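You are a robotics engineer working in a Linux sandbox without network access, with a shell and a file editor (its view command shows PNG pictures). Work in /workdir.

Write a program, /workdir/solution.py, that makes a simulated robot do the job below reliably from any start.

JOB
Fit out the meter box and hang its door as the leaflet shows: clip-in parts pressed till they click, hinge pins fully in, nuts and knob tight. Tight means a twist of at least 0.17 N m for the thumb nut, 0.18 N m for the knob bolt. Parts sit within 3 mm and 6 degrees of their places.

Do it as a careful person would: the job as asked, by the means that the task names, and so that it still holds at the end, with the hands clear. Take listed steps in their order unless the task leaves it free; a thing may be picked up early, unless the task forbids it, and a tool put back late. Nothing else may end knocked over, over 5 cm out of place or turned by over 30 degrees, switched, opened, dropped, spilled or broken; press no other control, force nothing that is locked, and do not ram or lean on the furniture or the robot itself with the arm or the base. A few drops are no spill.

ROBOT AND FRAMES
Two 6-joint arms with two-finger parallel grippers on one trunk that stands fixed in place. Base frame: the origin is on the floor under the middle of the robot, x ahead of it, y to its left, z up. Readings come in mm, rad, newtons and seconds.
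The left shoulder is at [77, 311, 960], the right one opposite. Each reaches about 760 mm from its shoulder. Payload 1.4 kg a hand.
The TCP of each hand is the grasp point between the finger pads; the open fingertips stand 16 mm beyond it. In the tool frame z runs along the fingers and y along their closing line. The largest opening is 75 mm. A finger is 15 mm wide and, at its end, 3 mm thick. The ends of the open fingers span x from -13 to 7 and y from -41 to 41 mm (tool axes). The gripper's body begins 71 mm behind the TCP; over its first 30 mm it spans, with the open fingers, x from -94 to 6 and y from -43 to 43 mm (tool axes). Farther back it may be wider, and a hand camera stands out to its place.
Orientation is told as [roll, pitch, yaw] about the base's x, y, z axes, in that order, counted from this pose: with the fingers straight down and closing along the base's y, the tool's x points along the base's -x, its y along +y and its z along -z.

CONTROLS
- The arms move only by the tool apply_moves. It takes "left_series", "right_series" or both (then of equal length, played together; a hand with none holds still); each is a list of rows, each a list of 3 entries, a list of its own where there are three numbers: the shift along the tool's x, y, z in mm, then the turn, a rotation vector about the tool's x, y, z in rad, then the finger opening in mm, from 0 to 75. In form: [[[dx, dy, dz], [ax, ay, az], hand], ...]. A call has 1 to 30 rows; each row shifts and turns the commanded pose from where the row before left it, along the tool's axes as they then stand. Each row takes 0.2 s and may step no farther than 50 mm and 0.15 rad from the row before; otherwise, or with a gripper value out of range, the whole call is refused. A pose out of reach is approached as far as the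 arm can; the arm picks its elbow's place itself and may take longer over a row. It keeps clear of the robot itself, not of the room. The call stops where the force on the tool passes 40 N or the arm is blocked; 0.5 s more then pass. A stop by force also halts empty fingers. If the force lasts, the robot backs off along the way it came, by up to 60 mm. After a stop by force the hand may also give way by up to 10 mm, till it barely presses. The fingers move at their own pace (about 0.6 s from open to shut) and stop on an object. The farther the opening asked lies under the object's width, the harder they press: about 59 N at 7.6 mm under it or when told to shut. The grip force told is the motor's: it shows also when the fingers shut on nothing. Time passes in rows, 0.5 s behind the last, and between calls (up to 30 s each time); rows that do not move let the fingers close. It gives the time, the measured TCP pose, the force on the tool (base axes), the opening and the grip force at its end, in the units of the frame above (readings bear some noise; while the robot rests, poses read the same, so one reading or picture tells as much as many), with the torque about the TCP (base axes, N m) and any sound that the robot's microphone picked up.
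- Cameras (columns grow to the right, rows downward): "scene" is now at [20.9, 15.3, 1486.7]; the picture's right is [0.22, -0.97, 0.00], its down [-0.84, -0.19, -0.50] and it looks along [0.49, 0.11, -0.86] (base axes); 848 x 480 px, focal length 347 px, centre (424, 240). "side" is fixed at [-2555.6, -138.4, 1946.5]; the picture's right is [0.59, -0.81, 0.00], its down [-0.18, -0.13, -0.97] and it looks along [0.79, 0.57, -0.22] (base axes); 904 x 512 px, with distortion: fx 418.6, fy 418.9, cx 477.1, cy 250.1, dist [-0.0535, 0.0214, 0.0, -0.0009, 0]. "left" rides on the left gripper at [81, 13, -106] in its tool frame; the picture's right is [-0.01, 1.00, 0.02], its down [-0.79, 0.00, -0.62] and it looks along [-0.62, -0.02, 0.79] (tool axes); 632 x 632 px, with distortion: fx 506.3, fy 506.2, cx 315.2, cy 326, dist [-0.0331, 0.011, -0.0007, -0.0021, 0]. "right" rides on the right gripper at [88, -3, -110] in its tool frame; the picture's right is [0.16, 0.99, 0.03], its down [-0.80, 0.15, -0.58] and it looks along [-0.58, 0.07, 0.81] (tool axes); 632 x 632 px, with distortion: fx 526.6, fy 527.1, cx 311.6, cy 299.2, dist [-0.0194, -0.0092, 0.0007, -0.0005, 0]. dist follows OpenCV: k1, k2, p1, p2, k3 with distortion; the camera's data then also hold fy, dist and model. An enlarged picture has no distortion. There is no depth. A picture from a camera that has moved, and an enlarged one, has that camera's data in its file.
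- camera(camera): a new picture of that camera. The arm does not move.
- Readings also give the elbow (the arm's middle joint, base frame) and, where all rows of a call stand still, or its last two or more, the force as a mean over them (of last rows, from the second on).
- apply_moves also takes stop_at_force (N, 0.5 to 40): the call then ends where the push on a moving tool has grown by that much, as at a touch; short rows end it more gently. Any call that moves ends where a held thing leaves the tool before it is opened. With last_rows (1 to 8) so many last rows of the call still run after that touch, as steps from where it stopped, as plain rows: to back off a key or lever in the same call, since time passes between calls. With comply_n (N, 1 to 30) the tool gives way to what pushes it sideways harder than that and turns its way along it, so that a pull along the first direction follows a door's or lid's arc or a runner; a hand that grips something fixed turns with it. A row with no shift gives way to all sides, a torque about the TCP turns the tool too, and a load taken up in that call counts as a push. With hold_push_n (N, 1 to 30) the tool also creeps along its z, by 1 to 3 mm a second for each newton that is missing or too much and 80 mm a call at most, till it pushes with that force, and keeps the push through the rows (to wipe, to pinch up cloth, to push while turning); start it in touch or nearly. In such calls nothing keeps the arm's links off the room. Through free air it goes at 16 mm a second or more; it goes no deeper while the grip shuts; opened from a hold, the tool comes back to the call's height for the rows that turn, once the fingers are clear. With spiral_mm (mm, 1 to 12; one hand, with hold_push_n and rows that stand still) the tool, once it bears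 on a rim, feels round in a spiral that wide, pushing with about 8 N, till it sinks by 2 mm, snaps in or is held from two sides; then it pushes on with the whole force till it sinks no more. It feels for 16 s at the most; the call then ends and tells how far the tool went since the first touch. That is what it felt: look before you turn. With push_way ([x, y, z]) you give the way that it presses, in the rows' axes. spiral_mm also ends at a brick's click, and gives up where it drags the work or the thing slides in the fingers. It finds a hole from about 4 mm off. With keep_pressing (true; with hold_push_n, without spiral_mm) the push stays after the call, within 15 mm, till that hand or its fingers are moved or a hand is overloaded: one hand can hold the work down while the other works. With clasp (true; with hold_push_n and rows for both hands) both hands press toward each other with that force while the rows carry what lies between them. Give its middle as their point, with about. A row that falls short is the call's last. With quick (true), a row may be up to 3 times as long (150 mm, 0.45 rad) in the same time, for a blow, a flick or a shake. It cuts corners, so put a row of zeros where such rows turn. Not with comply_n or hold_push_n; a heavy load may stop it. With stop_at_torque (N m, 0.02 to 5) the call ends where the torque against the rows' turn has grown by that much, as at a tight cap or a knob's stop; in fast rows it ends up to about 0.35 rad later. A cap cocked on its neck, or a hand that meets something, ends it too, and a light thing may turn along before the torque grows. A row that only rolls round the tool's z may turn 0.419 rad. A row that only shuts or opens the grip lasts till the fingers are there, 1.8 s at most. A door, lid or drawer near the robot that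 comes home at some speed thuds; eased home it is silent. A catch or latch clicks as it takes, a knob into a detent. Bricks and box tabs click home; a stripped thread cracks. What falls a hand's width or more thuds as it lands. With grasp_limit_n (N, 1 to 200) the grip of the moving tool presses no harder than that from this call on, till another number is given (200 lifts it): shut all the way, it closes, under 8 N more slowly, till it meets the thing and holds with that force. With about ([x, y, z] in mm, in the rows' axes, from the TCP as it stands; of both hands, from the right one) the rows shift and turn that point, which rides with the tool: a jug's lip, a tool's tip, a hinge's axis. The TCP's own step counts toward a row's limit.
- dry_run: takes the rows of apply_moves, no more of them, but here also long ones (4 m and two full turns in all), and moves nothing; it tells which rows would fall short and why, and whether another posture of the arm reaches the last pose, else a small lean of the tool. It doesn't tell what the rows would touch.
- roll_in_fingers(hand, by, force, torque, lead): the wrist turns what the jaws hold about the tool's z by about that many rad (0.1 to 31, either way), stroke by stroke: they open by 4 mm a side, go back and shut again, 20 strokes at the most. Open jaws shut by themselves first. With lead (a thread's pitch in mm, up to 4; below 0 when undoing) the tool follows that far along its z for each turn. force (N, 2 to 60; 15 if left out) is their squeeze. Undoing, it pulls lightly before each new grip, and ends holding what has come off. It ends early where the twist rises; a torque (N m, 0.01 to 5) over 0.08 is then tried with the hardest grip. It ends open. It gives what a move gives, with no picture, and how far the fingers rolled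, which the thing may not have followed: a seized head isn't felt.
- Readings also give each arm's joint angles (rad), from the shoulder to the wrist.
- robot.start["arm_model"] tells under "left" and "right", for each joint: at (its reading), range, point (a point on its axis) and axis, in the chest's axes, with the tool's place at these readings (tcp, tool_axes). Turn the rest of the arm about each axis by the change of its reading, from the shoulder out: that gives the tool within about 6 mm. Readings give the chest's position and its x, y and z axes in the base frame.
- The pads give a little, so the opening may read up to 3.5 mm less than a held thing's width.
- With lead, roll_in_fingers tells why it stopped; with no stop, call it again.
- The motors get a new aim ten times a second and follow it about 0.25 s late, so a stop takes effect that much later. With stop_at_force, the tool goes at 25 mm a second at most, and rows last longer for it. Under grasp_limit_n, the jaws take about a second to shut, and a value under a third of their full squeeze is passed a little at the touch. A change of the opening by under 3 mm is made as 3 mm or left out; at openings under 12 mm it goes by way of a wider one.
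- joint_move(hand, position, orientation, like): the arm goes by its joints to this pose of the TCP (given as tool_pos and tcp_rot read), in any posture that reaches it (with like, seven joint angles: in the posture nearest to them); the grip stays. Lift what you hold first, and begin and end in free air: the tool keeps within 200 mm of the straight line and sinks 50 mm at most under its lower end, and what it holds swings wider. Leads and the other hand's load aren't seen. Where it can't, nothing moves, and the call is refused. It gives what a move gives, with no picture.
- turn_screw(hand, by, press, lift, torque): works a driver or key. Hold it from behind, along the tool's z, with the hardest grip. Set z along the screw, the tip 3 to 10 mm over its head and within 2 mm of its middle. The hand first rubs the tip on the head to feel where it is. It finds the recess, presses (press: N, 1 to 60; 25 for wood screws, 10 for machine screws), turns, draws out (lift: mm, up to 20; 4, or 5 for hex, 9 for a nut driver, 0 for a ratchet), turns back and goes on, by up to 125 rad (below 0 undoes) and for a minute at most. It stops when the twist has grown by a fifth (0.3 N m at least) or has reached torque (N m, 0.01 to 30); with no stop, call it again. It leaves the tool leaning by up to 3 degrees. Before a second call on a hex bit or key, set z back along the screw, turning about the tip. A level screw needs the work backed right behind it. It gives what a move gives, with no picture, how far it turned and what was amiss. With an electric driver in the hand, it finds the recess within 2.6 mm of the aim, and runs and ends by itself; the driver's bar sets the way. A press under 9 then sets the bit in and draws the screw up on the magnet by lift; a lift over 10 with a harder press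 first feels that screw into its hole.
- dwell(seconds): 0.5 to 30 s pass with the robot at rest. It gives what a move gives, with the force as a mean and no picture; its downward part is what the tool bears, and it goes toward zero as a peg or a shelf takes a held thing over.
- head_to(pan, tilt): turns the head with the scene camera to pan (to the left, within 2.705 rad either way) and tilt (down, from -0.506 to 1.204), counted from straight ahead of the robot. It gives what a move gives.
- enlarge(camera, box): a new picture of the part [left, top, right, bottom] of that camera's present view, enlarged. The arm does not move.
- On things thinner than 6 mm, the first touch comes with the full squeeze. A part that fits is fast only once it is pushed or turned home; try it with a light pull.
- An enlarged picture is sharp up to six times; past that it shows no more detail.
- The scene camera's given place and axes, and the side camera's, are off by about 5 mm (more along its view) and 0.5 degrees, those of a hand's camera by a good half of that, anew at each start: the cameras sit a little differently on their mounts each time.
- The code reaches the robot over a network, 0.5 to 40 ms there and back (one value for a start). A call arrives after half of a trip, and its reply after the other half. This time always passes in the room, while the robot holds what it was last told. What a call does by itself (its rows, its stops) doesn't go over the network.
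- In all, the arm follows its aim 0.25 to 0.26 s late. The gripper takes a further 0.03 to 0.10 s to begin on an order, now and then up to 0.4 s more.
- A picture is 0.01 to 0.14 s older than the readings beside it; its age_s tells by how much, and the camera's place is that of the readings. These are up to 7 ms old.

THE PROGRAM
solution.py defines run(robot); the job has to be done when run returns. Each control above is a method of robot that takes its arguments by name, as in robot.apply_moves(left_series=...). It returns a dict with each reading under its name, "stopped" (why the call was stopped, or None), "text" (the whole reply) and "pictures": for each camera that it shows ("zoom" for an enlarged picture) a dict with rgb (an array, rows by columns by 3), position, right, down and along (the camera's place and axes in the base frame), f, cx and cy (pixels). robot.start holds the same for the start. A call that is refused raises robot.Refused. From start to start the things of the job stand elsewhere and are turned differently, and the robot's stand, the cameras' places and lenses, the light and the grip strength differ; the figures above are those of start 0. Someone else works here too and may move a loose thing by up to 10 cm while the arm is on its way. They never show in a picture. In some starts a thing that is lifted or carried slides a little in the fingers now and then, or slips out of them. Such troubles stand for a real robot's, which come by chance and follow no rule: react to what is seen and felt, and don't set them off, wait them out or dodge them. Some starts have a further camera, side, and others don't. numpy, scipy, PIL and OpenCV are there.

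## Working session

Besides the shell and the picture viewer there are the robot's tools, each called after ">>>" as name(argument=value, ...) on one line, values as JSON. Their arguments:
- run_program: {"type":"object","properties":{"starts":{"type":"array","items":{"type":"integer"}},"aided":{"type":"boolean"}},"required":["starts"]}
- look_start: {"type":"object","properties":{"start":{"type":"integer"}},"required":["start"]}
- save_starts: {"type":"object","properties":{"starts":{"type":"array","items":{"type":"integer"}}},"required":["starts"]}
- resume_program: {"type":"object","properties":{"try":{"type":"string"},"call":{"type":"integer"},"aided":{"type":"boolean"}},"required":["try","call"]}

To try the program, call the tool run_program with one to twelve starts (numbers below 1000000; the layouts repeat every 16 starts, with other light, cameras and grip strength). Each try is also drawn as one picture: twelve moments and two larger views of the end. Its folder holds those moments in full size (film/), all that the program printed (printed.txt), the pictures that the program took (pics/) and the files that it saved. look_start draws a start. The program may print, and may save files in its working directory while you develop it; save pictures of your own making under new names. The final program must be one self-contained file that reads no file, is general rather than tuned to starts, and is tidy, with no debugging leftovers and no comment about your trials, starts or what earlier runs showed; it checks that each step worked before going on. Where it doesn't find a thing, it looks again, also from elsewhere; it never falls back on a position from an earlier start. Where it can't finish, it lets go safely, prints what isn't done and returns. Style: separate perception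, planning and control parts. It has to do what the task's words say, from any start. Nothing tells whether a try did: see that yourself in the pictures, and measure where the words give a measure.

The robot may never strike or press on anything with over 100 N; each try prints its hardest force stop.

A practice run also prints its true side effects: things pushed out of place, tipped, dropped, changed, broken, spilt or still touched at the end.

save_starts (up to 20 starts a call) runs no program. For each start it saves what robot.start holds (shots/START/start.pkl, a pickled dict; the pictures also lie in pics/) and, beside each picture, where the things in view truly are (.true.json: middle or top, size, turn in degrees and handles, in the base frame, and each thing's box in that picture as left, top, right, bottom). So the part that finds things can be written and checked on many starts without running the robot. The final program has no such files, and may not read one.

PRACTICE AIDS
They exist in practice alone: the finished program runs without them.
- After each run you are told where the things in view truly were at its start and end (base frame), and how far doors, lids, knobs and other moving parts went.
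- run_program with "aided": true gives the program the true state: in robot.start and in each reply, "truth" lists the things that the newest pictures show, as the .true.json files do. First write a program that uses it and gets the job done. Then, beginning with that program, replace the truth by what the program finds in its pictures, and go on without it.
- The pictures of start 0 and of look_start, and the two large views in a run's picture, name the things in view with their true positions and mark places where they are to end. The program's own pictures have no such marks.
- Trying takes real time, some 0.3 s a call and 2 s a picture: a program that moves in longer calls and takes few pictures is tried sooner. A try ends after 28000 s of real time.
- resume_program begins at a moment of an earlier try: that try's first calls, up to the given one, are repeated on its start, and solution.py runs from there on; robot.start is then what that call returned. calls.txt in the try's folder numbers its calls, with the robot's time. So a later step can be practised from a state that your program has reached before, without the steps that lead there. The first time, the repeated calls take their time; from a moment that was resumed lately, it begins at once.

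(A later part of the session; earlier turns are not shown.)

```bash
cd /workdir && cat src/a_geometry.py src/b_solids.py
```

```text
import functools
import itertools
import math

import cv2
import numpy as np
from scipy import ndimage

# ======================================================================================
# Geometry.  Lengths are in mm, angles in rad; a pose is a 4 x 4 matrix.
# ======================================================================================

X, Y, Z = np.eye(3)
DEG = math.pi / 180


def norm(v):
    return float(np.linalg.norm(v))


def unit(v):
    v = np.asarray(v, float)
    return v / np.maximum(np.linalg.norm(v, axis=-1, keepdims=True), 1e-12)


def wrap(angle, period=2 * math.pi):
    return (angle + period / 2) % period - period / 2


def rot(vector):
    """Rotation matrix of a rotation vector."""
    return cv2.Rodrigues(np.asarray(vector, float))[0]


def rotvec(matrix):
    """Rotation vector of a rotation matrix."""
    m = np.asarray(matrix, float)[:3, :3]
    v = np.array([m[2, 1] - m[1, 2], m[0, 2] - m[2, 0], m[1, 0] - m[0, 1]]) / 2
    sine, cosine = norm(v), (np.trace(m) - 1) / 2
    if cosine < -0.999:
        axis = unit((m + m.T - 2 * cosine * np.eye(3))[np.argmax(np.diag(m))])
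        return axis * math.copysign(math.atan2(sine, cosine), axis @ v)
    return v if sine < 1e-9 else v * math.atan2(sine, cosine) / sine


def pose(position=(0, 0, 0), rotation=None):
    t = np.eye(4)
    t[:3, 3] = position
    if rotation is not None:
        t[:3, :3] = rotation
    return t


def inverse(t):
    return pose(-t[:3, :3].T @ t[:3, 3], t[:3, :3].T)


def apply(t, points):
    return np.asarray(points, float) @ t[:3, :3].T + t[:3, 3]


def shifted(t, offset):
    """The pose moved by an offset given in the outer frame."""
    return pose(t[:3, 3] + offset, t[:3, :3])


def turned(t, vector, about):
    """The pose turned by a rotation vector about a point, both in the outer frame."""
    r = rot(vector)
    return pose(about + r @ (t[:3, 3] - about), r @ t[:3, :3])


def blend(a, b, share):
    turn = rotvec(a[:3, :3].T @ b[:3, :3])
    return pose(a[:3, 3] + share * (b[:3, 3] - a[:3, 3]), a[:3, :3] @ rot(share * turn))


def gap(a, b):
    """Distance and angle between two poses."""
    return norm(a[:3, 3] - b[:3, 3]), norm(rotvec(a[:3, :3].T @ b[:3, :3]))


def yaw_of(t):
    return math.atan2(t[1, 0], t[0, 0])


def swing(a, b):
    """The smallest rotation that takes direction a to direction b."""
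    a, b = unit(a), unit(b)
    axis = np.cross(a, b)
    if norm(axis) < 1e-9 and a @ b < 0:
        return rot(math.pi * unit(np.cross(a, X if abs(a[0]) < 0.9 else Y)))
    return rot(unit(axis) * math.atan2(norm(axis), a @ b))


def frame(y_axis, z_axis):
    """Rotation with the given z axis and a y axis as near as can be to the given one."""
    z = unit(z_axis)
    x = unit(np.cross(y_axis, z))
    return np.column_stack([x, np.cross(z, x), z])


# ======================================================================================
# Arm kinematics.  Joints are counted alike for both arms, as the right one reads them.
# ======================================================================================

HANDS = ("left", "right")
TOOL_DOWN = np.diag([-1.0, 1.0, -1.0])
ARM_BASE = {"left": np.array([60.0, 300.0, 960.0]), "right": np.array([60.0, -300.0, 960.0])}
JOINT_SIGN = {"left": np.array([-1, 1, 1, 1, -1, -1]), "right": np.ones(6)}
SHOULDER_OUT, UPPER_ARM, FOREARM, FOREARM_BEND, WRIST_LINK = 20.0, 264.0, 252.24, 0.2402, 74.0
TCP_FROM_WRIST = np.array([44.0, 0.0, 166.3])
JOINT_LOW = np.array([-2.58, -1.535, 0.035, -1.535, -1.535, -2.059])
JOINT_HIGH = np.array([2.58, 2.059, 3.054, 1.535, 1.535, 2.059])


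def joint_frames(hand, q):
    """Shoulder, elbow, wrist pitch and wrist centre, the six joint axes and the tool's pose."""
    plane = rot(q[0] * Z)
    out, side = plane[:, 0], plane[:, 1]
    pitch = q[1] + q[2] + q[3]
    points = [ARM_BASE[hand] + SHOULDER_OUT * out]
    for length, angle in ((UPPER_ARM, q[1]), (FOREARM, q[1] + q[2] - FOREARM_BEND), (WRIST_LINK, pitch)):
        points.append(points[-1] + length * (math.sin(angle) * out + math.cos(angle) * Z))
    wrist = plane @ rot(pitch * Y)
    r = wrist @ rot(q[4] * X) @ rot(q[5] * Z)
    axes = np.array([Z, side, side, side, wrist[:, 0], r[:, 2]])
    return np.array(points), axes, pose(points[-1] + r @ TCP_FROM_WRIST, r)


def forward(hand, q):
    return joint_frames(hand, q)[2]


def jacobian(hand, q):
    """Shift of the TCP and turn of the tool, in base axes, for each joint's turn."""
    points, axes, tool = joint_frames(hand, q)
    pivots = np.vstack([ARM_BASE[hand], points, points[-1]])
    return np.vstack([np.cross(axes, tool[:3, 3] - pivots).T, axes.T])


def solve_joints(hand, tools):
    """Joints for a stack of tool poses, and how far (rad) each keeps from the arm's limits."""
    tools = np.asarray(tools)
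    r = tools[..., :3, :3]
    wrist = tools[..., :3, 3] - r @ TCP_FROM_WRIST - ARM_BASE[hand]
    q1 = np.arctan2(wrist[..., 1], wrist[..., 0])
    c, s = np.cos(q1)[..., None], np.sin(q1)[..., None]
    out, side = c * r[..., 0, :] + s * r[..., 1, :], c * r[..., 1, :] - s * r[..., 0, :]
    pitch = wrap(np.arctan2(out[..., 2], r[..., 2, 2]) - 2.0) + 2.0
    q5 = -np.arcsin(np.clip(side[..., 2], -1, 1))
    q6 = np.arctan2(side[..., 0], side[..., 1])
    far = np.hypot(wrist[..., 0], wrist[..., 1]) - SHOULDER_OUT - WRIST_LINK * np.sin(pitch)
    high = wrist[..., 2] - WRIST_LINK * np.cos(pitch)
    cosine = (far ** 2 + high ** 2 - UPPER_ARM ** 2 - FOREARM ** 2) / (2 * UPPER_ARM * FOREARM)
    bend = np.arccos(np.clip(cosine, -1, 1))
    q2 = np.arctan2(far, high) - np.arctan2(FOREARM * np.sin(bend), UPPER_ARM + FOREARM * np.cos(bend))
    q3 = bend + FOREARM_BEND
    q = np.stack([q1, q2, q3, pitch - q2 - q3, q5, q6], -1)
    stretch = np.where(cosine < 1, bend, -np.sqrt(2 * np.abs(cosine - 1)))
    return q, np.minimum(np.minimum(q - JOINT_LOW, JOINT_HIGH - q).min(-1), 0.4 * stretch)


def pose_from_reading(position, angles):
    roll, pitch, yaw = angles
    return pose(position, rot(yaw * Z) @ rot(pitch * Y) @ rot(roll * X) @ TOOL_DOWN)


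def angles_of(tool):
    r = tool[:3, :3] @ TOOL_DOWN
    return [math.atan2(r[2, 1], r[2, 2]), -math.asin(np.clip(r[2, 0], -1, 1)), math.atan2(r[1, 0], r[0, 0])]


# ======================================================================================
# Solid models: things are unions of convex pieces, with flat marks drawn on them.
# ======================================================================================

class Piece:
    """A convex solid between two polygons of equal corner count, counter-clockwise from above."""

    def __init__(self, foot, top, colour, smooth=False, bevel=0.0, weight=1.0):
        self.corners = np.vstack([foot, top]).astype(float)
        self.colour, self.smooth, self.bevel, self.weight = colour, smooth, bevel, weight
        n = self.sides = len(foot)
        self.faces = [[i, (i + 1) % n, n + (i + 1) % n, n + i] for i in range(n)]
        self.faces += [list(range(n - 1, -1, -1)), list(range(n, 2 * n))]
        areas = [np.cross(self.corners[f], np.roll(self.corners[f], -1, 0)).sum(0) for f in self.faces]
        centres = np.array([self.corners[f].mean(0) for f in self.faces])
        normals = unit(areas)
        normals *= np.sign(np.sum(normals * (centres - self.corners.mean(0)), 1))[:, None]
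        self.planes = np.column_stack([normals, -np.sum(normals * centres, 1)])

    def edges(self):
        """Each edge as its two corners, its two faces and whether it shows only in outline."""
        n = self.sides
        for i in range(n):
            j = (i + 1) % n
            yield i, j, i, n, False
            yield n + i, n + j, i, n + 1, False
            yield j, n + j, i, j, self.smooth

    def moved(self, t):
        corners = apply(t, self.corners)
        return Piece(corners[:self.sides], corners[self.sides:], self.colour, self.smooth, self.bevel, self.weight)


class Mark:
    """A label or a hole's mouth: a flat polygon, seen from the side on which it runs counter-clockwise."""

    def __init__(self, corners, colour, weight=1.0):
        self.corners, self.colour, self.weight = np.asarray(corners, float), colour, weight
        self.normal = unit(np.cross(self.corners, np.roll(self.corners, -1, 0)).sum(0))

    def moved(self, t):
        return Mark(apply(t, self.corners), self.colour, self.weight)


def span(extent):
    return (-extent / 2, extent / 2) if np.isscalar(extent) else tuple(sorted(extent))


def rectangle(x, y, z):
    (x0, x1), (y0, y1) = span(x), span(y)
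    return np.array([[x0, y0, z], [x1, y0, z], [x1, y1, z], [x0, y1, z]], float)


def circle(radius, z, at=(0, 0), sides=20):
    angle = (np.arange(sides) + 0.5) * 2 * math.pi / sides
    return np.column_stack([at[0] + radius * np.cos(angle), at[1] + radius * np.sin(angle), np.full(sides, z)])


def block(x, y, z, colour, **looks):
    """A cuboid; x and y are either a range or a width about zero."""
    return Piece(rectangle(x, y, z[0]), rectangle(x, y, z[1]), colour, **looks)


def drum(radius, z, colour, at=(0, 0), sides=20, smooth=True, **looks):
    """An upright cylinder or prism; with two radii, a cone's stump."""
    lower, upper = (radius, radius) if np.isscalar(radius) else radius
    return Piece(circle(lower, z[0], at, sides), circle(upper, z[1], at, sides), colour, smooth, **looks)


def fence(at, size, wall, z, colour, **looks):
    """Four walls round an opening of the given size."""
    (x0, x1), (y0, y1) = np.add(span(size[0]), at[0]), np.add(span(size[1]), at[1])
    return [block((x0 - wall, x1 + wall), (y0 - wall, y0), z, colour, **looks),
            block((x0 - wall, x1 + wall), (y1, y1 + wall), z, colour, **looks),
            block((x0 - wall, x0), (y0, y1), z, colour, **looks),
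            block((x1, x1 + wall), (y0, y1), z, colour, **looks)]


class Shape:
    """Pieces and marks, with points sampled along those of their edges that can be seen."""

    def __init__(self, items, spacing=2.0):
        self.pieces = [item for item in items if isinstance(item, Piece)]
        self.marks = [item for item in items if isinstance(item, Mark)]
        self.planes = np.vstack([p.planes for p in self.pieces])
        self.first_plane = np.cumsum([0] + [len(p.planes) for p in self.pieces])[:-1]
        self.corners = np.vstack([item.corners for item in self.pieces + self.marks])
        self.low, self.high = self.corners.min(0), self.corners.max(0)
        self.middle = (self.low + self.high) / 2
        self.radius = float(np.linalg.norm(self.corners - self.middle, axis=1).max())
        if spacing:
            self._sample_edges(spacing)

    def distances(self, points):
        """Signed distance (a lower bound) from each point to each piece."""
        heights = points @ self.planes[:, :3].T + self.planes[:, 3]
        return np.maximum.reduceat(heights, self.first_plane, axis=-1)

    def blocks(self, points, eye):
        """Which of the points the shape hides from the eye."""
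        hidden = np.zeros(len(points), bool)
        rays = unit(eye - points)
        for piece in self.pieces:
            middle = piece.corners.mean(0)
            reach = np.linalg.norm(piece.corners - middle, axis=1).max()
            offset = middle - points
            ahead = np.sum(offset * rays, 1)
            near = np.flatnonzero(~hidden & (np.sum(offset ** 2, 1) - np.maximum(ahead, 0) ** 2 < reach ** 2))
            if len(near):
                start = points[near] @ piece.planes[:, :3].T + piece.planes[:, 3] + 0.02
                climb = piece.planes[:, :3] @ eye + piece.planes[:, 3] - start
                cross = -start / np.where(np.abs(climb) < 1e-9, 1e-9, climb)
                enter = np.where(climb < 0, cross, 0).max(1)
                hidden[near] = np.maximum(enter, 0) < np.minimum(np.where(climb >= 0, cross, 1).min(1), 1)
        return hidden

    def _sample_edges(self, spacing):
        rows, first = [], 0
        for item in self.pieces + self.marks:
            n = len(item.corners)
            if isinstance(item, Mark):
                edges = [(i, (i + 1) % n, item.normal, item.normal, False, 0.0) for i in range(n)]
            else:
                edges = [(a, b, item.planes[f, :3], item.planes[g, :3], smooth, item.bevel)
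                         for a, b, f, g, smooth in item.edges()]
            for a, b, normal_a, normal_b, smooth, bevel in edges:
                length = norm(item.corners[a] - item.corners[b])
                count = max(1, round(length / spacing))
                weight = item.weight * min(1.0, 2 * length / spacing)
                rows += [(first + a, first + b, (k + 0.5) / count, *normal_a, *normal_b, smooth, bevel, weight)
                         for k in range(count) if weight and bevel < length * min(k + 0.5, count - k - 0.5) / count]
            first += n
        rows = np.array(rows, float)
        ends, share = rows[:, :2].astype(int), rows[:, 2:3]
        points = self.corners[ends[:, 0]] * (1 - share) + self.corners[ends[:, 1]] * share
        keep, creases = self._real_edges(points, rows[:, 3:6], rows[:, 6:9])
        self.ends, self.share, self.points = ends[keep], share[keep], points[keep]
        self.tangents = unit(self.corners[self.ends[:, 1]] - self.corners[self.ends[:, 0]])
        self.normal_a, self.normal_b = rows[keep, 3:6], rows[keep, 6:9]
        self.smooth, self.bevel, self.weight = rows[keep, 9] > 0, rows[keep, 10], rows[keep, 11]
        self.crease = creases[keep]

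    def _real_edges(self, points, normal_a, normal_b):
        """Drops edges that are buried, or that only join flush faces of one colour; flags inside corners."""
        cosine = np.sum(normal_a * normal_b, 1, keepdims=True)
        along_a, along_b = unit(cosine * normal_a - normal_b), unit(cosine * normal_b - normal_a)
        colours = np.array([p.colour for p in self.pieces] + [""])

        def colour_at(offset):
            distances = self.distances(points + offset)
            return colours[np.where(distances.min(1) < 0, distances.argmin(1), -1)]

        own = colour_at(-0.03 * (normal_a + normal_b))
        on_a, on_b = colour_at(0.1 * along_a + 0.01 * normal_a), colour_at(0.1 * along_b + 0.01 * normal_b)
        covered = (on_a != "")[:, None]
        beyond, outward = np.where(covered, -along_b, -along_a), np.where(covered, normal_b, normal_a)
        under, over = colour_at(0.1 * beyond - 0.01 * outward), colour_at(0.1 * beyond + 0.01 * outward)
        joint = (on_a != "") != (on_b != "")
        mark = cosine[:, 0] > 0.9999
        keep = mark | ~((on_a != "") & (on_b != "") | joint & (under == own) & (over == ""))
        return keep, joint & (over != "") & ~mark


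class Body:
    """A shape at a pose and scale."""

    def __init__(self, shape, place, scale=1.0):
        self.shape, self.pose, self.scale = shape, place, scale

    def at(self, place):
        return Body(self.shape, place, self.scale)

    def world(self, points):
        return apply(self.pose, np.asarray(points, float) * self.scale)

    def local(self, points):
        return (np.asarray(points, float) - self.pose[:3, 3]) @ self.pose[:3, :3] / self.scale

    @property
    def middle(self):
        return self.world(self.shape.middle)

    @property
    def radius(self):
        return self.shape.radius * self.scale

    @property
    def corners(self):
        return self.world(self.shape.corners)

    def distance(self, points):
        return self.shape.distances(self.local(points)).min(-1) * self.scale

    def hides(self, points, eye):
        return self.shape.blocks(self.local(points), self.local(eye))

    def visible_edges(self, eye):
        """Indices, positions and weights of the edge samples that show from the eye."""
        s = self.shape
        eye = self.local(eye)
        rays = unit(eye - s.points)
        face_a, face_b = np.sum(rays * s.normal_a, 1), np.sum(rays * s.normal_b, 1)
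        outline = ((face_a > 0) != (face_b > 0)) & ~s.crease
        index = np.flatnonzero(np.where(s.smooth, outline, np.maximum(face_a, face_b) > 0.03))
        index = index[~s.blocks(s.points[index], eye)]
        both = s.normal_a[index] + s.normal_b[index]
        across = unit(np.cross(rays[index], s.tangents[index]))
        across *= np.sign(np.sum(across * both, 1))[:, None]
        bulge = np.where(outline[index, None], across, unit(both)) - both
        points = s.points[index] + (s.bevel * ~s.crease)[index, None] * bulge
        soft = (s.bevel[index] > 0) & ~outline[index]
        return index, self.world(points), s.weight[index] * np.where(soft | s.crease[index], 0.4, 1.0)
```

```bash
cd /workdir && cat src/c_models.py src/d_fitting.py exp/dev.py
```

```text
# ======================================================================================
# The kit's parts at full size (a kit is some percent larger or smaller as a whole).
# Each part's frame has the box's axes once it is fitted: x right, y back, z up.
# ======================================================================================

ALONG_X = pose(rotation=rot(Y * math.pi / 2))
BOARD_THICKNESS, FLOOR, RAIL_TOP, RIM = 14.6, 2.3, 7.8, 59.9
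BOARD_X, BOARD_Y, BENCH_FRONT = (-452.0, 452.0), (-201.0, 143.0), -237.0
STUDS = ((-92.0, -10.0), (92.0, -10.0))
CABLE_HOLES, EARTH_HOLE = ((-88.0, -67.0), (88.0, -67.0)), (-42.0, -67.0)
KNOB_HOLE, HINGE_Y, HINGE_Z, HINGE_END = (0.0, -83.0), 112.0, 62.0, 134.0
RACK = (-374.0, -148.0)
FUSE_BASES = ((30.8, 25.5), (62.8, 25.5), (94.8, 25.5))
SWITCH_FRAME, METER_FRAME, LINK_FRAME = (-89.1, 26.5), (-29.05, 2.4), (36.75, -37.55)
CUT_OUT, DOOR_TOP = (-29.0, 45.9), 13.55


def box_items():
    items = fence((0, 0), (260.8, 200.8), 1.6, (FLOOR, RIM), "steel") + [block(264, 204, (0, FLOOR), "steel")]
    items += [block(228.3, (y - 6.6, y + 6.6), (FLOOR, RAIL_TOP), "steel", weight=0.5) for y in (-10.1, 67.5)]
    items += [drum(2.9, (RAIL_TOP, 22.0), "steel", at, 12) for at in STUDS]
    items += [Mark(circle(8.3, FLOOR, at), "hole") for at in CABLE_HOLES]
    items += [Mark(circle(5.8, FLOOR, EARTH_HOLE), "hole"), Mark(circle(3.1, RIM + 0.2, KNOB_HOLE, 12), "hole"),
              block(22.2, (-100.4, -73.0), (53.0, RIM + 0.2), "steel")]
    for side, ends in itertools.product((-1, 1), ((92.0, 104.0), (122.0, HINGE_END))):
        items.append(drum(5.25, sorted(side * np.array(ends)), "steel", (-HINGE_Z, HINGE_Y), 16).moved(ALONG_X))
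    return items


def board_items():
    items = [block(BOARD_X, BOARD_Y, (-BOARD_THICKNESS, 0), "wood")]
    for side in (-1, 1):
        for x, y in (((105, 149), (-113, -102)), ((132, 149), (-102, -86)), ((132, 149), (72, 100))):
            items.append(block(side * np.array(x), y, (0, 20), "iron", weight=0))
    return items


def rack_items():
    items = [block((-43, 77), 83.6, (0, 7.8), "wood"), block((45, 73), 28, (7.8, 26), "wood")]
    for y in (-24, 24):
        items += [block((-9, 23), (y - 9, y + 9), (7.8, 20), "wood"),
                  block((-9, 23), (y - 9, y - 2.6), (20, 24), "wood"),
                  block((-9, 23), (y + 2.6, y + 9), (20, 24), "wood")]
    return [item.moved(pose((*RACK, 0))) for item in items]


def fuse_board_items():
    items = [block(240, 123, (0, 4.1), "brown", bevel=0.5)]
    items += [Mark(circle(3.55, 4.1, (x, -37.5), 12), "hole") for x, _ in STUDS]
    for at, size in ((SWITCH_FRAME, (18.7, 54.9)), (METER_FRAME, (52.7, 92.7)), (LINK_FRAME, (44.7, 16.8))):
        items += fence(at, size, 3.0, (4.1, 9.1), "black")
    for at in FUSE_BASES:
        items += fence(at, (14.55, 42.5), 4.85, (4.1, 19.0), "white")
    return items


def door_items():
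    x, y = CUT_OUT
    items = [block(271.3, 211.3, (0, DOOR_TOP), "steel"), block(68, (-17, -7), (33, 41.5), "steel", bevel=1.5),
             Mark(rectangle((x - 23.75, x + 23.75), (y - 18.75, y + 18.75), DOOR_TOP), "hole"),
             Mark(rectangle((31.7, 88.6), (27.3, 64.4), DOOR_TOP), "yellow"),
             Mark(circle(4.25, DOOR_TOP, KNOB_HOLE, 12), "hole")]
    for side in (-1, 1):
        strap = sorted((side * 105.2, side * 120.7))
        items += [block((side * 26, side * 34), (-17, -7), (DOOR_TOP, 33), "steel", bevel=1.0),
                  block(strap, (85.3, 107.5), (DOOR_TOP, DOOR_TOP + 1.6), "steel"),
                  drum(5.25, strap, "steel", (-13.0, HINGE_Y), 16).moved(ALONG_X)]
    return items


def meter_items():
    return [block(51.8, 92, (0, 7.9), "black", bevel=0.8), block(51.5, (-14.9, 46), (7.9, 34.3), "black", bevel=2.0),
            block(42.9, (-42.9, -20), (7.9, 18.2), "black", bevel=0.7),
            Mark(rectangle(44.5, (-14.3, 42.0), 34.3), "white"), Mark(rectangle(37.2, (19.8, 34.65), 34.3), "ink"),
            *(Mark(circle(3.0, 18.2, (x, -31.3), 12), "brass") for x in (-15, -5, 5, 15))]


def grommet_items(radius, spigot, crown, recess, colour):
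    return [drum(spigot, (0, 5.5), colour), drum(radius, (5.5, 14.15), colour),
            drum((radius, crown), (14.15, 17.0), colour, weight=0.3), Mark(circle(recess, 17.0), colour)]


def window_items():
    return [*fence((0, 0), (40, 30), 3.4, (0, 4.5), "black"), *fence((0, 0), (40, 30), 8.0, (4.5, 12.5), "black")]


def knob_items():
    head = drum(15.0, (20.5, 32.0), "black", sides=8, smooth=False, bevel=0.5)
    return [head.moved(pose(rotation=rot(Z * math.pi / 8))), drum(8.0, (14.0, 20.5), "black"),
            drum(2.8, (0, 14.0), "steel", sides=12)]


BOX, BOARD, RACK_SHAPE = Shape(box_items(), 3.0), Shape(board_items(), 8.0), Shape(rack_items())
SHAPES = {
    "cable grommet": Shape(grommet_items(13.0, 8.0, 12.0, 6.5, "black"), 1.5),
    "earth grommet": Shape(grommet_items(10.5, 5.5, 8.2, 4.1, "green"), 1.5),
    "fuse board": Shape(fuse_board_items(), 3.0),
    "thumb nut": Shape([drum(7.0, (0, 5.5), "brass"), drum(11.5, (5.5, 16.0), "brass", sides=12),
                        Mark(circle(3.3, 16.0), "hole"), Mark(circle(3.3, 0.0)[::-1], "hole")], 1.5),
    "fuse carrier": Shape([block(14, 42, (0, 11.3), "white", bevel=0.6), block(14, 42, (11.3, 16.9), "ivory", bevel=1.5),
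                           block(11, 30, (16.9, 31), "white", bevel=2.6)], 1.5),
    "neutral link": Shape([block(44, 15.8, (0, 8.2), "black", bevel=1.0), block(39.8, 11.2, (8.2, 19.1), "brass", bevel=0.5),
                           *(Mark(circle(3.25, 19.1, (x, 0), 12), "steel") for x in (-13, 0, 13))], 1.5),
    "main switch": Shape([block(17.9, 54, (0, 23.9), "white", bevel=0.7), block(17.9, 28, (23.9, 33.1), "white", bevel=0.7),
                          block(12, 5.8, (33.1, 39), "red", bevel=1.0)], 1.5),
    "electric meter": Shape(meter_items()),
    "terminal cover": Shape([block(48.6, 28.6, (0, 15.9), "yellow", bevel=0.6)], 1.5),
    "case door": Shape(door_items(), 3.0),
    "hinge pin": Shape([drum((0.4, 2.0), (0, 4.5), "steel", sides=12), drum(2.0, (4.5, 43.5), "steel", sides=12),
                        drum(5.5, (43.5, 61.0), "steel")], 1.5),
    "knob bolt": Shape(knob_items(), 1.5),
    "sight window": Shape(window_items(), 1.5),
}


# ======================================================================================
# The gripper, in the tool's frame.
# ======================================================================================

FINGER_FRONT = 6.0
FINGER_SECTIONS = (  # z, x of the back edge, then the inner and outer face's distance from the opening
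    (15.0, -6.2, -0.2, 2.55), (-11.5, -29.8, 0.7, 7.3), (-37.0, -54.3, 2.75, 17.9),
    (-51.0, -94.0, 4.0, 23.0), (-65.0, -94.0, 4.0, 24.0))


def finger_rings(opening, side):
    return [rectangle((back, FINGER_FRONT), (side * (opening / 2 + inner), side * (opening / 2 + outer)), z)
            for z, back, inner, outer in FINGER_SECTIONS]


@functools.lru_cache(maxsize=64)
def gripper_shape(opening):
    """What the gripper hides from a camera, and the outline of its fingers."""
    items = [block((-88, 7), 120, (-85, -64), "dark", weight=0), drum(29, (-200, -85), "dark", (-44, 0), 8, weight=0)]
    for side in (-1, 1):
        rings = finger_rings(opening, side)
        items += [Piece(rings[k + 1], rings[k], "dark", weight=float(k < 2)) for k in range(4)]
    shape = Shape(items, 1.5)
    shape.smooth[:] = True
    return shape


@functools.lru_cache(maxsize=256)
def gripper_balls(opening, camera):
    """Balls (x, y, z, radius) that cover the gripper and its camera, for checking clearances."""
    balls = []
    for side in (-1, 1):
        rings = finger_rings(opening, side)
        for k, (step, radius) in enumerate(((3.5, 0.0), (6.5, 1.0), (12.0, 3.0), (16.0, 4.0))):
            for share in np.arange(0, 1, step / (rings[k][0, 2] - rings[k + 1][0, 2])):
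                ring = rings[k] + share * (rings[k + 1] - rings[k])
                for a, b in zip(ring, np.roll(ring, -1, 0)):
                    count = math.ceil(norm(b - a) / (2 * step))
                    balls += [(*(a + (b - a) * i / count), radius) for i in range(count)]
    balls += [(x, y, -75, 13) for x in (-80, -60, -40, -20, -2) for y in (-33, -11, 11, 33)]
    balls += [(-44, 0, z, 33) for z in (-100, -125, -150, -175)] + [(-78, 0, -95, 22), (*camera, 17)]
    balls += [(*(np.array([-15, 0, camera[2]]) * (1 - t) + np.array(camera) * t), 8) for t in np.arange(0.1, 1, 0.1)]
    return np.array(balls, float)

# ======================================================================================
# Perception, part 1: fitting solid models to the edges in pictures.
# ======================================================================================

class View:
    """A picture without distortion, with the pose of its camera (x right, y down, z ahead)."""

    def __init__(self, picture, place=None):
        self.rgb, self.f = picture["rgb"], float(picture["f"])
        self.centre = np.array([picture["cx"], picture["cy"]]) - 0.5
        self.size = np.array(self.rgb.shape[1::-1])
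        if picture.get("dist") is not None:
            wanted = np.array([[self.f, 0, self.centre[0]], [0, self.f, self.centre[1]], [0, 0, 1]])
            lens = wanted.copy()
            lens[1, 1] = picture["fy"]
            maps = cv2.initUndistortRectifyMap(lens, np.array(picture["dist"], float), None, wanted,
                                               self.rgb.shape[1::-1], cv2.CV_32FC1)
            self.rgb = cv2.remap(self.rgb, *maps, cv2.INTER_CUBIC, borderMode=cv2.BORDER_REPLICATE)
        self.pose = camera_pose(picture) if place is None else place
        self.blockers = []
        self._tensor = None

    @property
    def eye(self):
        return self.pose[:3, 3]

    def project(self, points):
        local = (np.asarray(points, float) - self.eye) @ self.pose[:3, :3]
        return local[..., :2] / np.maximum(local[..., 2:], 1e-3) * self.f + self.centre

    def ray(self, pixel):
        flat = (np.asarray(pixel, float) - self.centre) / self.f
        return unit(np.concatenate([flat, np.ones_like(flat[..., :1])], -1)) @ self.pose[:3, :3].T

    def at_height(self, pixel, z):
        ray = self.ray(pixel)
        return self.eye + ray * (z - self.eye[2]) / ray[..., 2:]

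    def shows(self, pixels, border=4):
        return ((pixels > border) & (pixels < self.size - 1 - border)).all(-1)

    def pixels_per_mm(self, point):
        return self.f / max((point - self.eye) @ self.pose[:3, 2], 1.0)

    @property
    def tensor(self):
        """Products of the colour gradient's components, relative to the brightness round about."""
        if self._tensor is None:
            image = cv2.GaussianBlur(self.rgb.astype(np.float32), (0, 0), 0.7)
            gx, gy = cv2.Sobel(image, -1, 1, 0, scale=0.125), cv2.Sobel(image, -1, 0, 1, scale=0.125)
            total = np.ones((1, 3))
            light = (cv2.blur(cv2.transform(image, total / 3), (25, 25)) + 30) ** 2
            self._tensor = cv2.merge([cv2.transform(p, total) / light for p in (gx * gx, gx * gy, gy * gy)])
        return self._tensor

    def edge_profiles(self, pixels, normals, reach):
        """Along each normal, pixel by pixel: how good an edge peaks there (0 to 1), and its exact offset."""
        steps = np.arange(-reach - 1, reach + 2, dtype=np.float32)
        tangents = normals[:, ::-1] * [1, -1]
        line = pixels[:, None] + normals[:, None] * steps[:, None]
        t = sum(cv2.remap(self.tensor, (line + side * tangents[:, None]).astype(np.float32), None,
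                          cv2.INTER_LINEAR, borderMode=cv2.BORDER_REPLICATE) for side in (-2, 0, 2)) / 3
        nx, ny = normals[:, :1].astype(np.float32), normals[:, 1:].astype(np.float32)
        across = np.maximum(t[..., 0] * nx * nx + 2 * t[..., 1] * nx * ny + t[..., 2] * ny * ny, 0)
        strength = np.sqrt(np.maximum(across - 5 * (t[..., 0] + t[..., 2] - across), 0))[:, 1:-1]
        slope = np.sqrt(across)
        before, here, after = slope[:, :-2], slope[:, 1:-1], slope[:, 2:]
        peak = (here > before) & (here >= after)
        offsets = steps[1:-1] + peak * 0.5 * (before - after) / np.minimum(before - 2 * here + after, -1e-9)
        strength = np.maximum(strength - 0.004, 0)
        rival = ndimage.maximum_filter1d(here, 9, axis=1)
        return peak * strength / (0.7 * strength + 0.3 * rival + 0.025), offsets


def camera_pose(picture):
    u, _, vt = np.linalg.svd(np.column_stack([picture["right"], picture["down"], picture["along"]]))
    return pose(picture["position"], u @ vt)


def spread(shift, turn, axes=None):
    """Square root of a pose's covariance, from its deviations along and about three axes."""
    axes = np.eye(3) if axes is None else axes[:3, :3]
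    matrix = np.zeros((6, 6))
    matrix[:3, :3], matrix[3:, 3:] = axes * shift, axes * turn
    return matrix


def twist_pose(twist, pivot):
    """The motion that turns about the pivot by the twist's last three numbers and shifts by its first three."""
    return shifted(turned(np.eye(4), twist[3:], pivot), twist[:3])


def pose_twist(motion, pivot):
    return np.concatenate([apply(motion, pivot) - pivot, rotvec(motion)])


class EdgeSet:
    """The edge samples of some bodies that one view should show, and how they move with a twist."""

    def __init__(self, view, bodies, blockers, pivot, limit):
        found = [np.zeros((0, 8))]
        for number, body in enumerate(bodies):
            index, points, weights = body.visible_edges(view.eye)
            tangents = body.shape.tangents[index] @ body.pose[:3, :3].T
            found.append(np.column_stack([points, tangents, weights, np.full(len(index), number)]))
        found = np.vstack(found)
        found = found[view.shows(view.project(found[:, :3]))]
        found = found[thin_out(len(found), 2 * limit)]
        for number, other in enumerate([*bodies, *blockers, *view.blockers]):
            found = found[(found[:, 7] == number) | ~other.hides(found[:, :3], view.eye)]
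        found = found[thin_out(len(found), limit)]
        self.points, self.weights = found[:, :3], found[:, 6]
        self.pixels = view.project(self.points)
        self.normals = unit(view.project(self.points + 0.1 * found[:, 3:6]) - self.pixels)[:, ::-1] * [-1, 1]
        local = (self.points - view.eye) @ view.pose[:3, :3]
        depth = -np.sum(self.normals * local[:, :2], 1) / local[:, 2]
        gain = (np.column_stack([self.normals, depth]) * view.f / local[:, 2:]) @ view.pose[:3, :3].T
        self.slopes = np.hstack([gain, np.cross(self.points - pivot, gain)])


def thin_out(count, limit):
    return np.arange(count) if count <= limit else np.linspace(0, count - 1, limit).astype(int)


class Fit:
    """What `align` found: the motion, the share of edges that agree, and the information about the twist."""

    def __init__(self, twist, pivot, score, information, samples):
        self.twist, self.pivot, self.motion = twist, pivot, twist_pose(twist, pivot)
        self.score, self.information, self.samples = score, information, samples


def _attraction(quality, offsets, width):
    """For each place on each profile: the pull of the best edge near by, and that edge's offset."""
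    pull, target = np.zeros_like(quality), offsets.copy()
    count = quality.shape[1]
    reach = min(int(2.2 * width) + 1, count - 1)
    for step in range(-reach, reach + 1):
        source, here = slice(max(step, 0), count + min(step, 0)), slice(max(-step, 0), count + min(-step, 0))
        candidate = quality[:, source] * np.float32(math.exp(-0.5 * (step / width) ** 2))
        np.copyto(target[:, here], offsets[:, source], where=candidate > pull[:, here])
        np.maximum(pull[:, here], candidate, out=pull[:, here])
    return pull, target


def _descend(slopes, weights, quality, offsets, centre, tries, widths):
    """Iterated edge matching from many first guesses at once, on the linearised problem."""
    count, size = slopes.shape
    reach = quality.shape[1] // 2
    rows = np.arange(count) * quality.shape[1] + reach
    products = (slopes[:, :, None] * slopes[:, None, :]).reshape(count, -1)
    for width in widths:
        pull, target = _attraction(quality, offsets, width)
        for _ in range(3):
            where = rows + np.clip(np.rint(tries @ slopes.T), -reach, reach).astype(int)
            gain = pull.ravel()[where] * (weights * min(1.0, 60 / weights.sum()) / width ** 2)
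            matrix = (gain @ products).reshape(-1, size, size) + np.eye(size)
            tries = np.linalg.solve(matrix, ((gain * target.ravel()[where]) @ slopes - centre)[..., None])[..., 0]
        where = rows + np.clip(np.rint(tries @ slopes.T), -reach, reach).astype(int)
        agreement = pull.ravel()[where] * weights
        merit = agreement.sum(1) / weights.sum() - 0.003 * np.sum((tries + centre) ** 2, 1)
        order = np.argsort(-merit)[:max(1, len(tries) // 2)]
        tries = tries[order]
    return tries[0], agreement[order[0]]


def align(views, bodies, uncertainty, pivot=None, blockers=(), tries=120, limit=500):
    """Finds the one rigid motion of the bodies that lays their edges on those in the views.

    `uncertainty` (6 x n, see `spread`) tells how far the twist about the pivot may be from zero.
    """
    pivot = bodies[0].middle if pivot is None else pivot
    random = np.random.default_rng(0)
    state = np.zeros(uncertainty.shape[1])
    for scatter, count in ((1.2, tries), (0.3, tries // 4), (0.0, 1)):
        motion = twist_pose(uncertainty @ state, pivot)
        moved = [body.at(motion @ body.pose) for body in bodies]
        sets = [EdgeSet(view, moved, blockers, apply(motion, pivot), limit if count == 1 else limit // 2)
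                for view in views]
        slopes, weights = np.vstack([s.slopes for s in sets]), np.concatenate([s.weights for s in sets])
        if weights.sum() < 5:
            return Fit(np.zeros(6), pivot, 0.0, np.zeros((6, 6)), 0)
        wander = scatter * float(np.percentile(np.linalg.norm(slopes @ uncertainty, axis=1), 80))
        reach = int(min(2.5 * wander + 6, 150))
        profiles = [view.edge_profiles(s.pixels, s.normals, reach) for view, s in zip(views, sets) if len(s.pixels)]
        guesses = scatter * random.standard_normal((max(count, 1), len(state)))
        guesses[0] = 0
        widths = [w for w in (12.0, 6.0, 3.0) if w < wander] + [1.8, 1.2]
        step, agreement = _descend(slopes @ uncertainty, weights, np.vstack([p[0] for p in profiles]),
                                   np.vstack([p[1] for p in profiles]), state, guesses, widths)
        state += step
    information = slopes.T @ (slopes * agreement[:, None]) * min(1.0, 60 / weights.sum())
    return Fit(uncertainty @ state, pivot, float(agreement.sum() / weights.sum()), information, len(weights))

import pickle, time
class DevArm:
    def __init__(s,robot,hand):
        s.r=robot; s.h=hand; s.last=robot.start; s.cmd=s.read(); s.w=75
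    def read(s): return pose_from_reading(s.last[s.h+'_tool_pos'],s.last[s.h+'_tcp_rot'])
    def jm(s,T):
        s.last=s.r.joint_move(hand=s.h,position=list(map(float,T[:3,3])),orientation=angles_of(T)); s.cmd=T.copy(); return s.last
    def path(s,poses,w=None,**kw):
        if w is not None: s.w=w
        rows=[]
        for T in poses:
            d=inverse(s.cmd)@T; rows.append([d[:3,3].tolist(),rotvec(d).tolist(),s.w]); s.cmd=T.copy()
        for i in range(0,len(rows),30):
            s.last=s.r.apply_moves(**{s.h+'_series':rows[i:i+30]},**kw)
            if s.last['stopped']: print('STOP',s.last['stopped']); break
        return s.last
    def line(s,T,w=None,step=35,**kw):
        d,a=gap(s.cmd,T); n=max(1,math.ceil(d/step),math.ceil(a/0.14)); A=s.cmd.copy()
        return s.path([blend(A,T,(i+1)/n) for i in range(n)],w,**kw)
    def joints(s,T,w=None):
        q0,_=solve_joints(s.h,s.cmd); q1,m=solve_joints(s.h,T); n=1
        while True:
            P=[s.cmd]+[forward(s.h,q0+(q1-q0)*(i+1)/n) for i in range(n)]
            g=np.array([gap(a,b) for a,b in zip(P,P[1:])]).max(0)
            if g[0]<45 and g[1]<0.145: break
            n+=1
            if n>200: raise Exception('no path')
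        return s.path(P[1:],w)
def tool(p,yaw=0,tilt=0):
    return pose(p,rot(yaw*DEG*Z)@rot(-tilt*DEG*Y)@TOOL_DOWN)
def campose(c): return pose(c['position'],np.column_stack([c['right'],c['down'],c['along']]))
LOG=[]
def snap(robot,cam,box=None,arms=(),tag=''):
    r=robot.camera(camera=cam) if box is None else robot.enlarge(camera=cam,box=[int(round(np.clip(b,0,m))) for b,m in zip(box,(848,480)*2 if cam=='scene' else (632,)*4)])
    p=dict(list(r['pictures'].values())[0]); p['cam']=cam; p['tag']=tag; p['truth']=r.get('truth'); p['zoom']=box is not None
    p['arms']={a.h:dict(cmd=a.cmd.copy(),read=a.read(),last={k:v for k,v in a.last.items() if k not in('pictures','text')}) for a in arms}
    LOG.append(p); return p
def dump(): pickle.dump(LOG,open('log.pkl','wb'))
```

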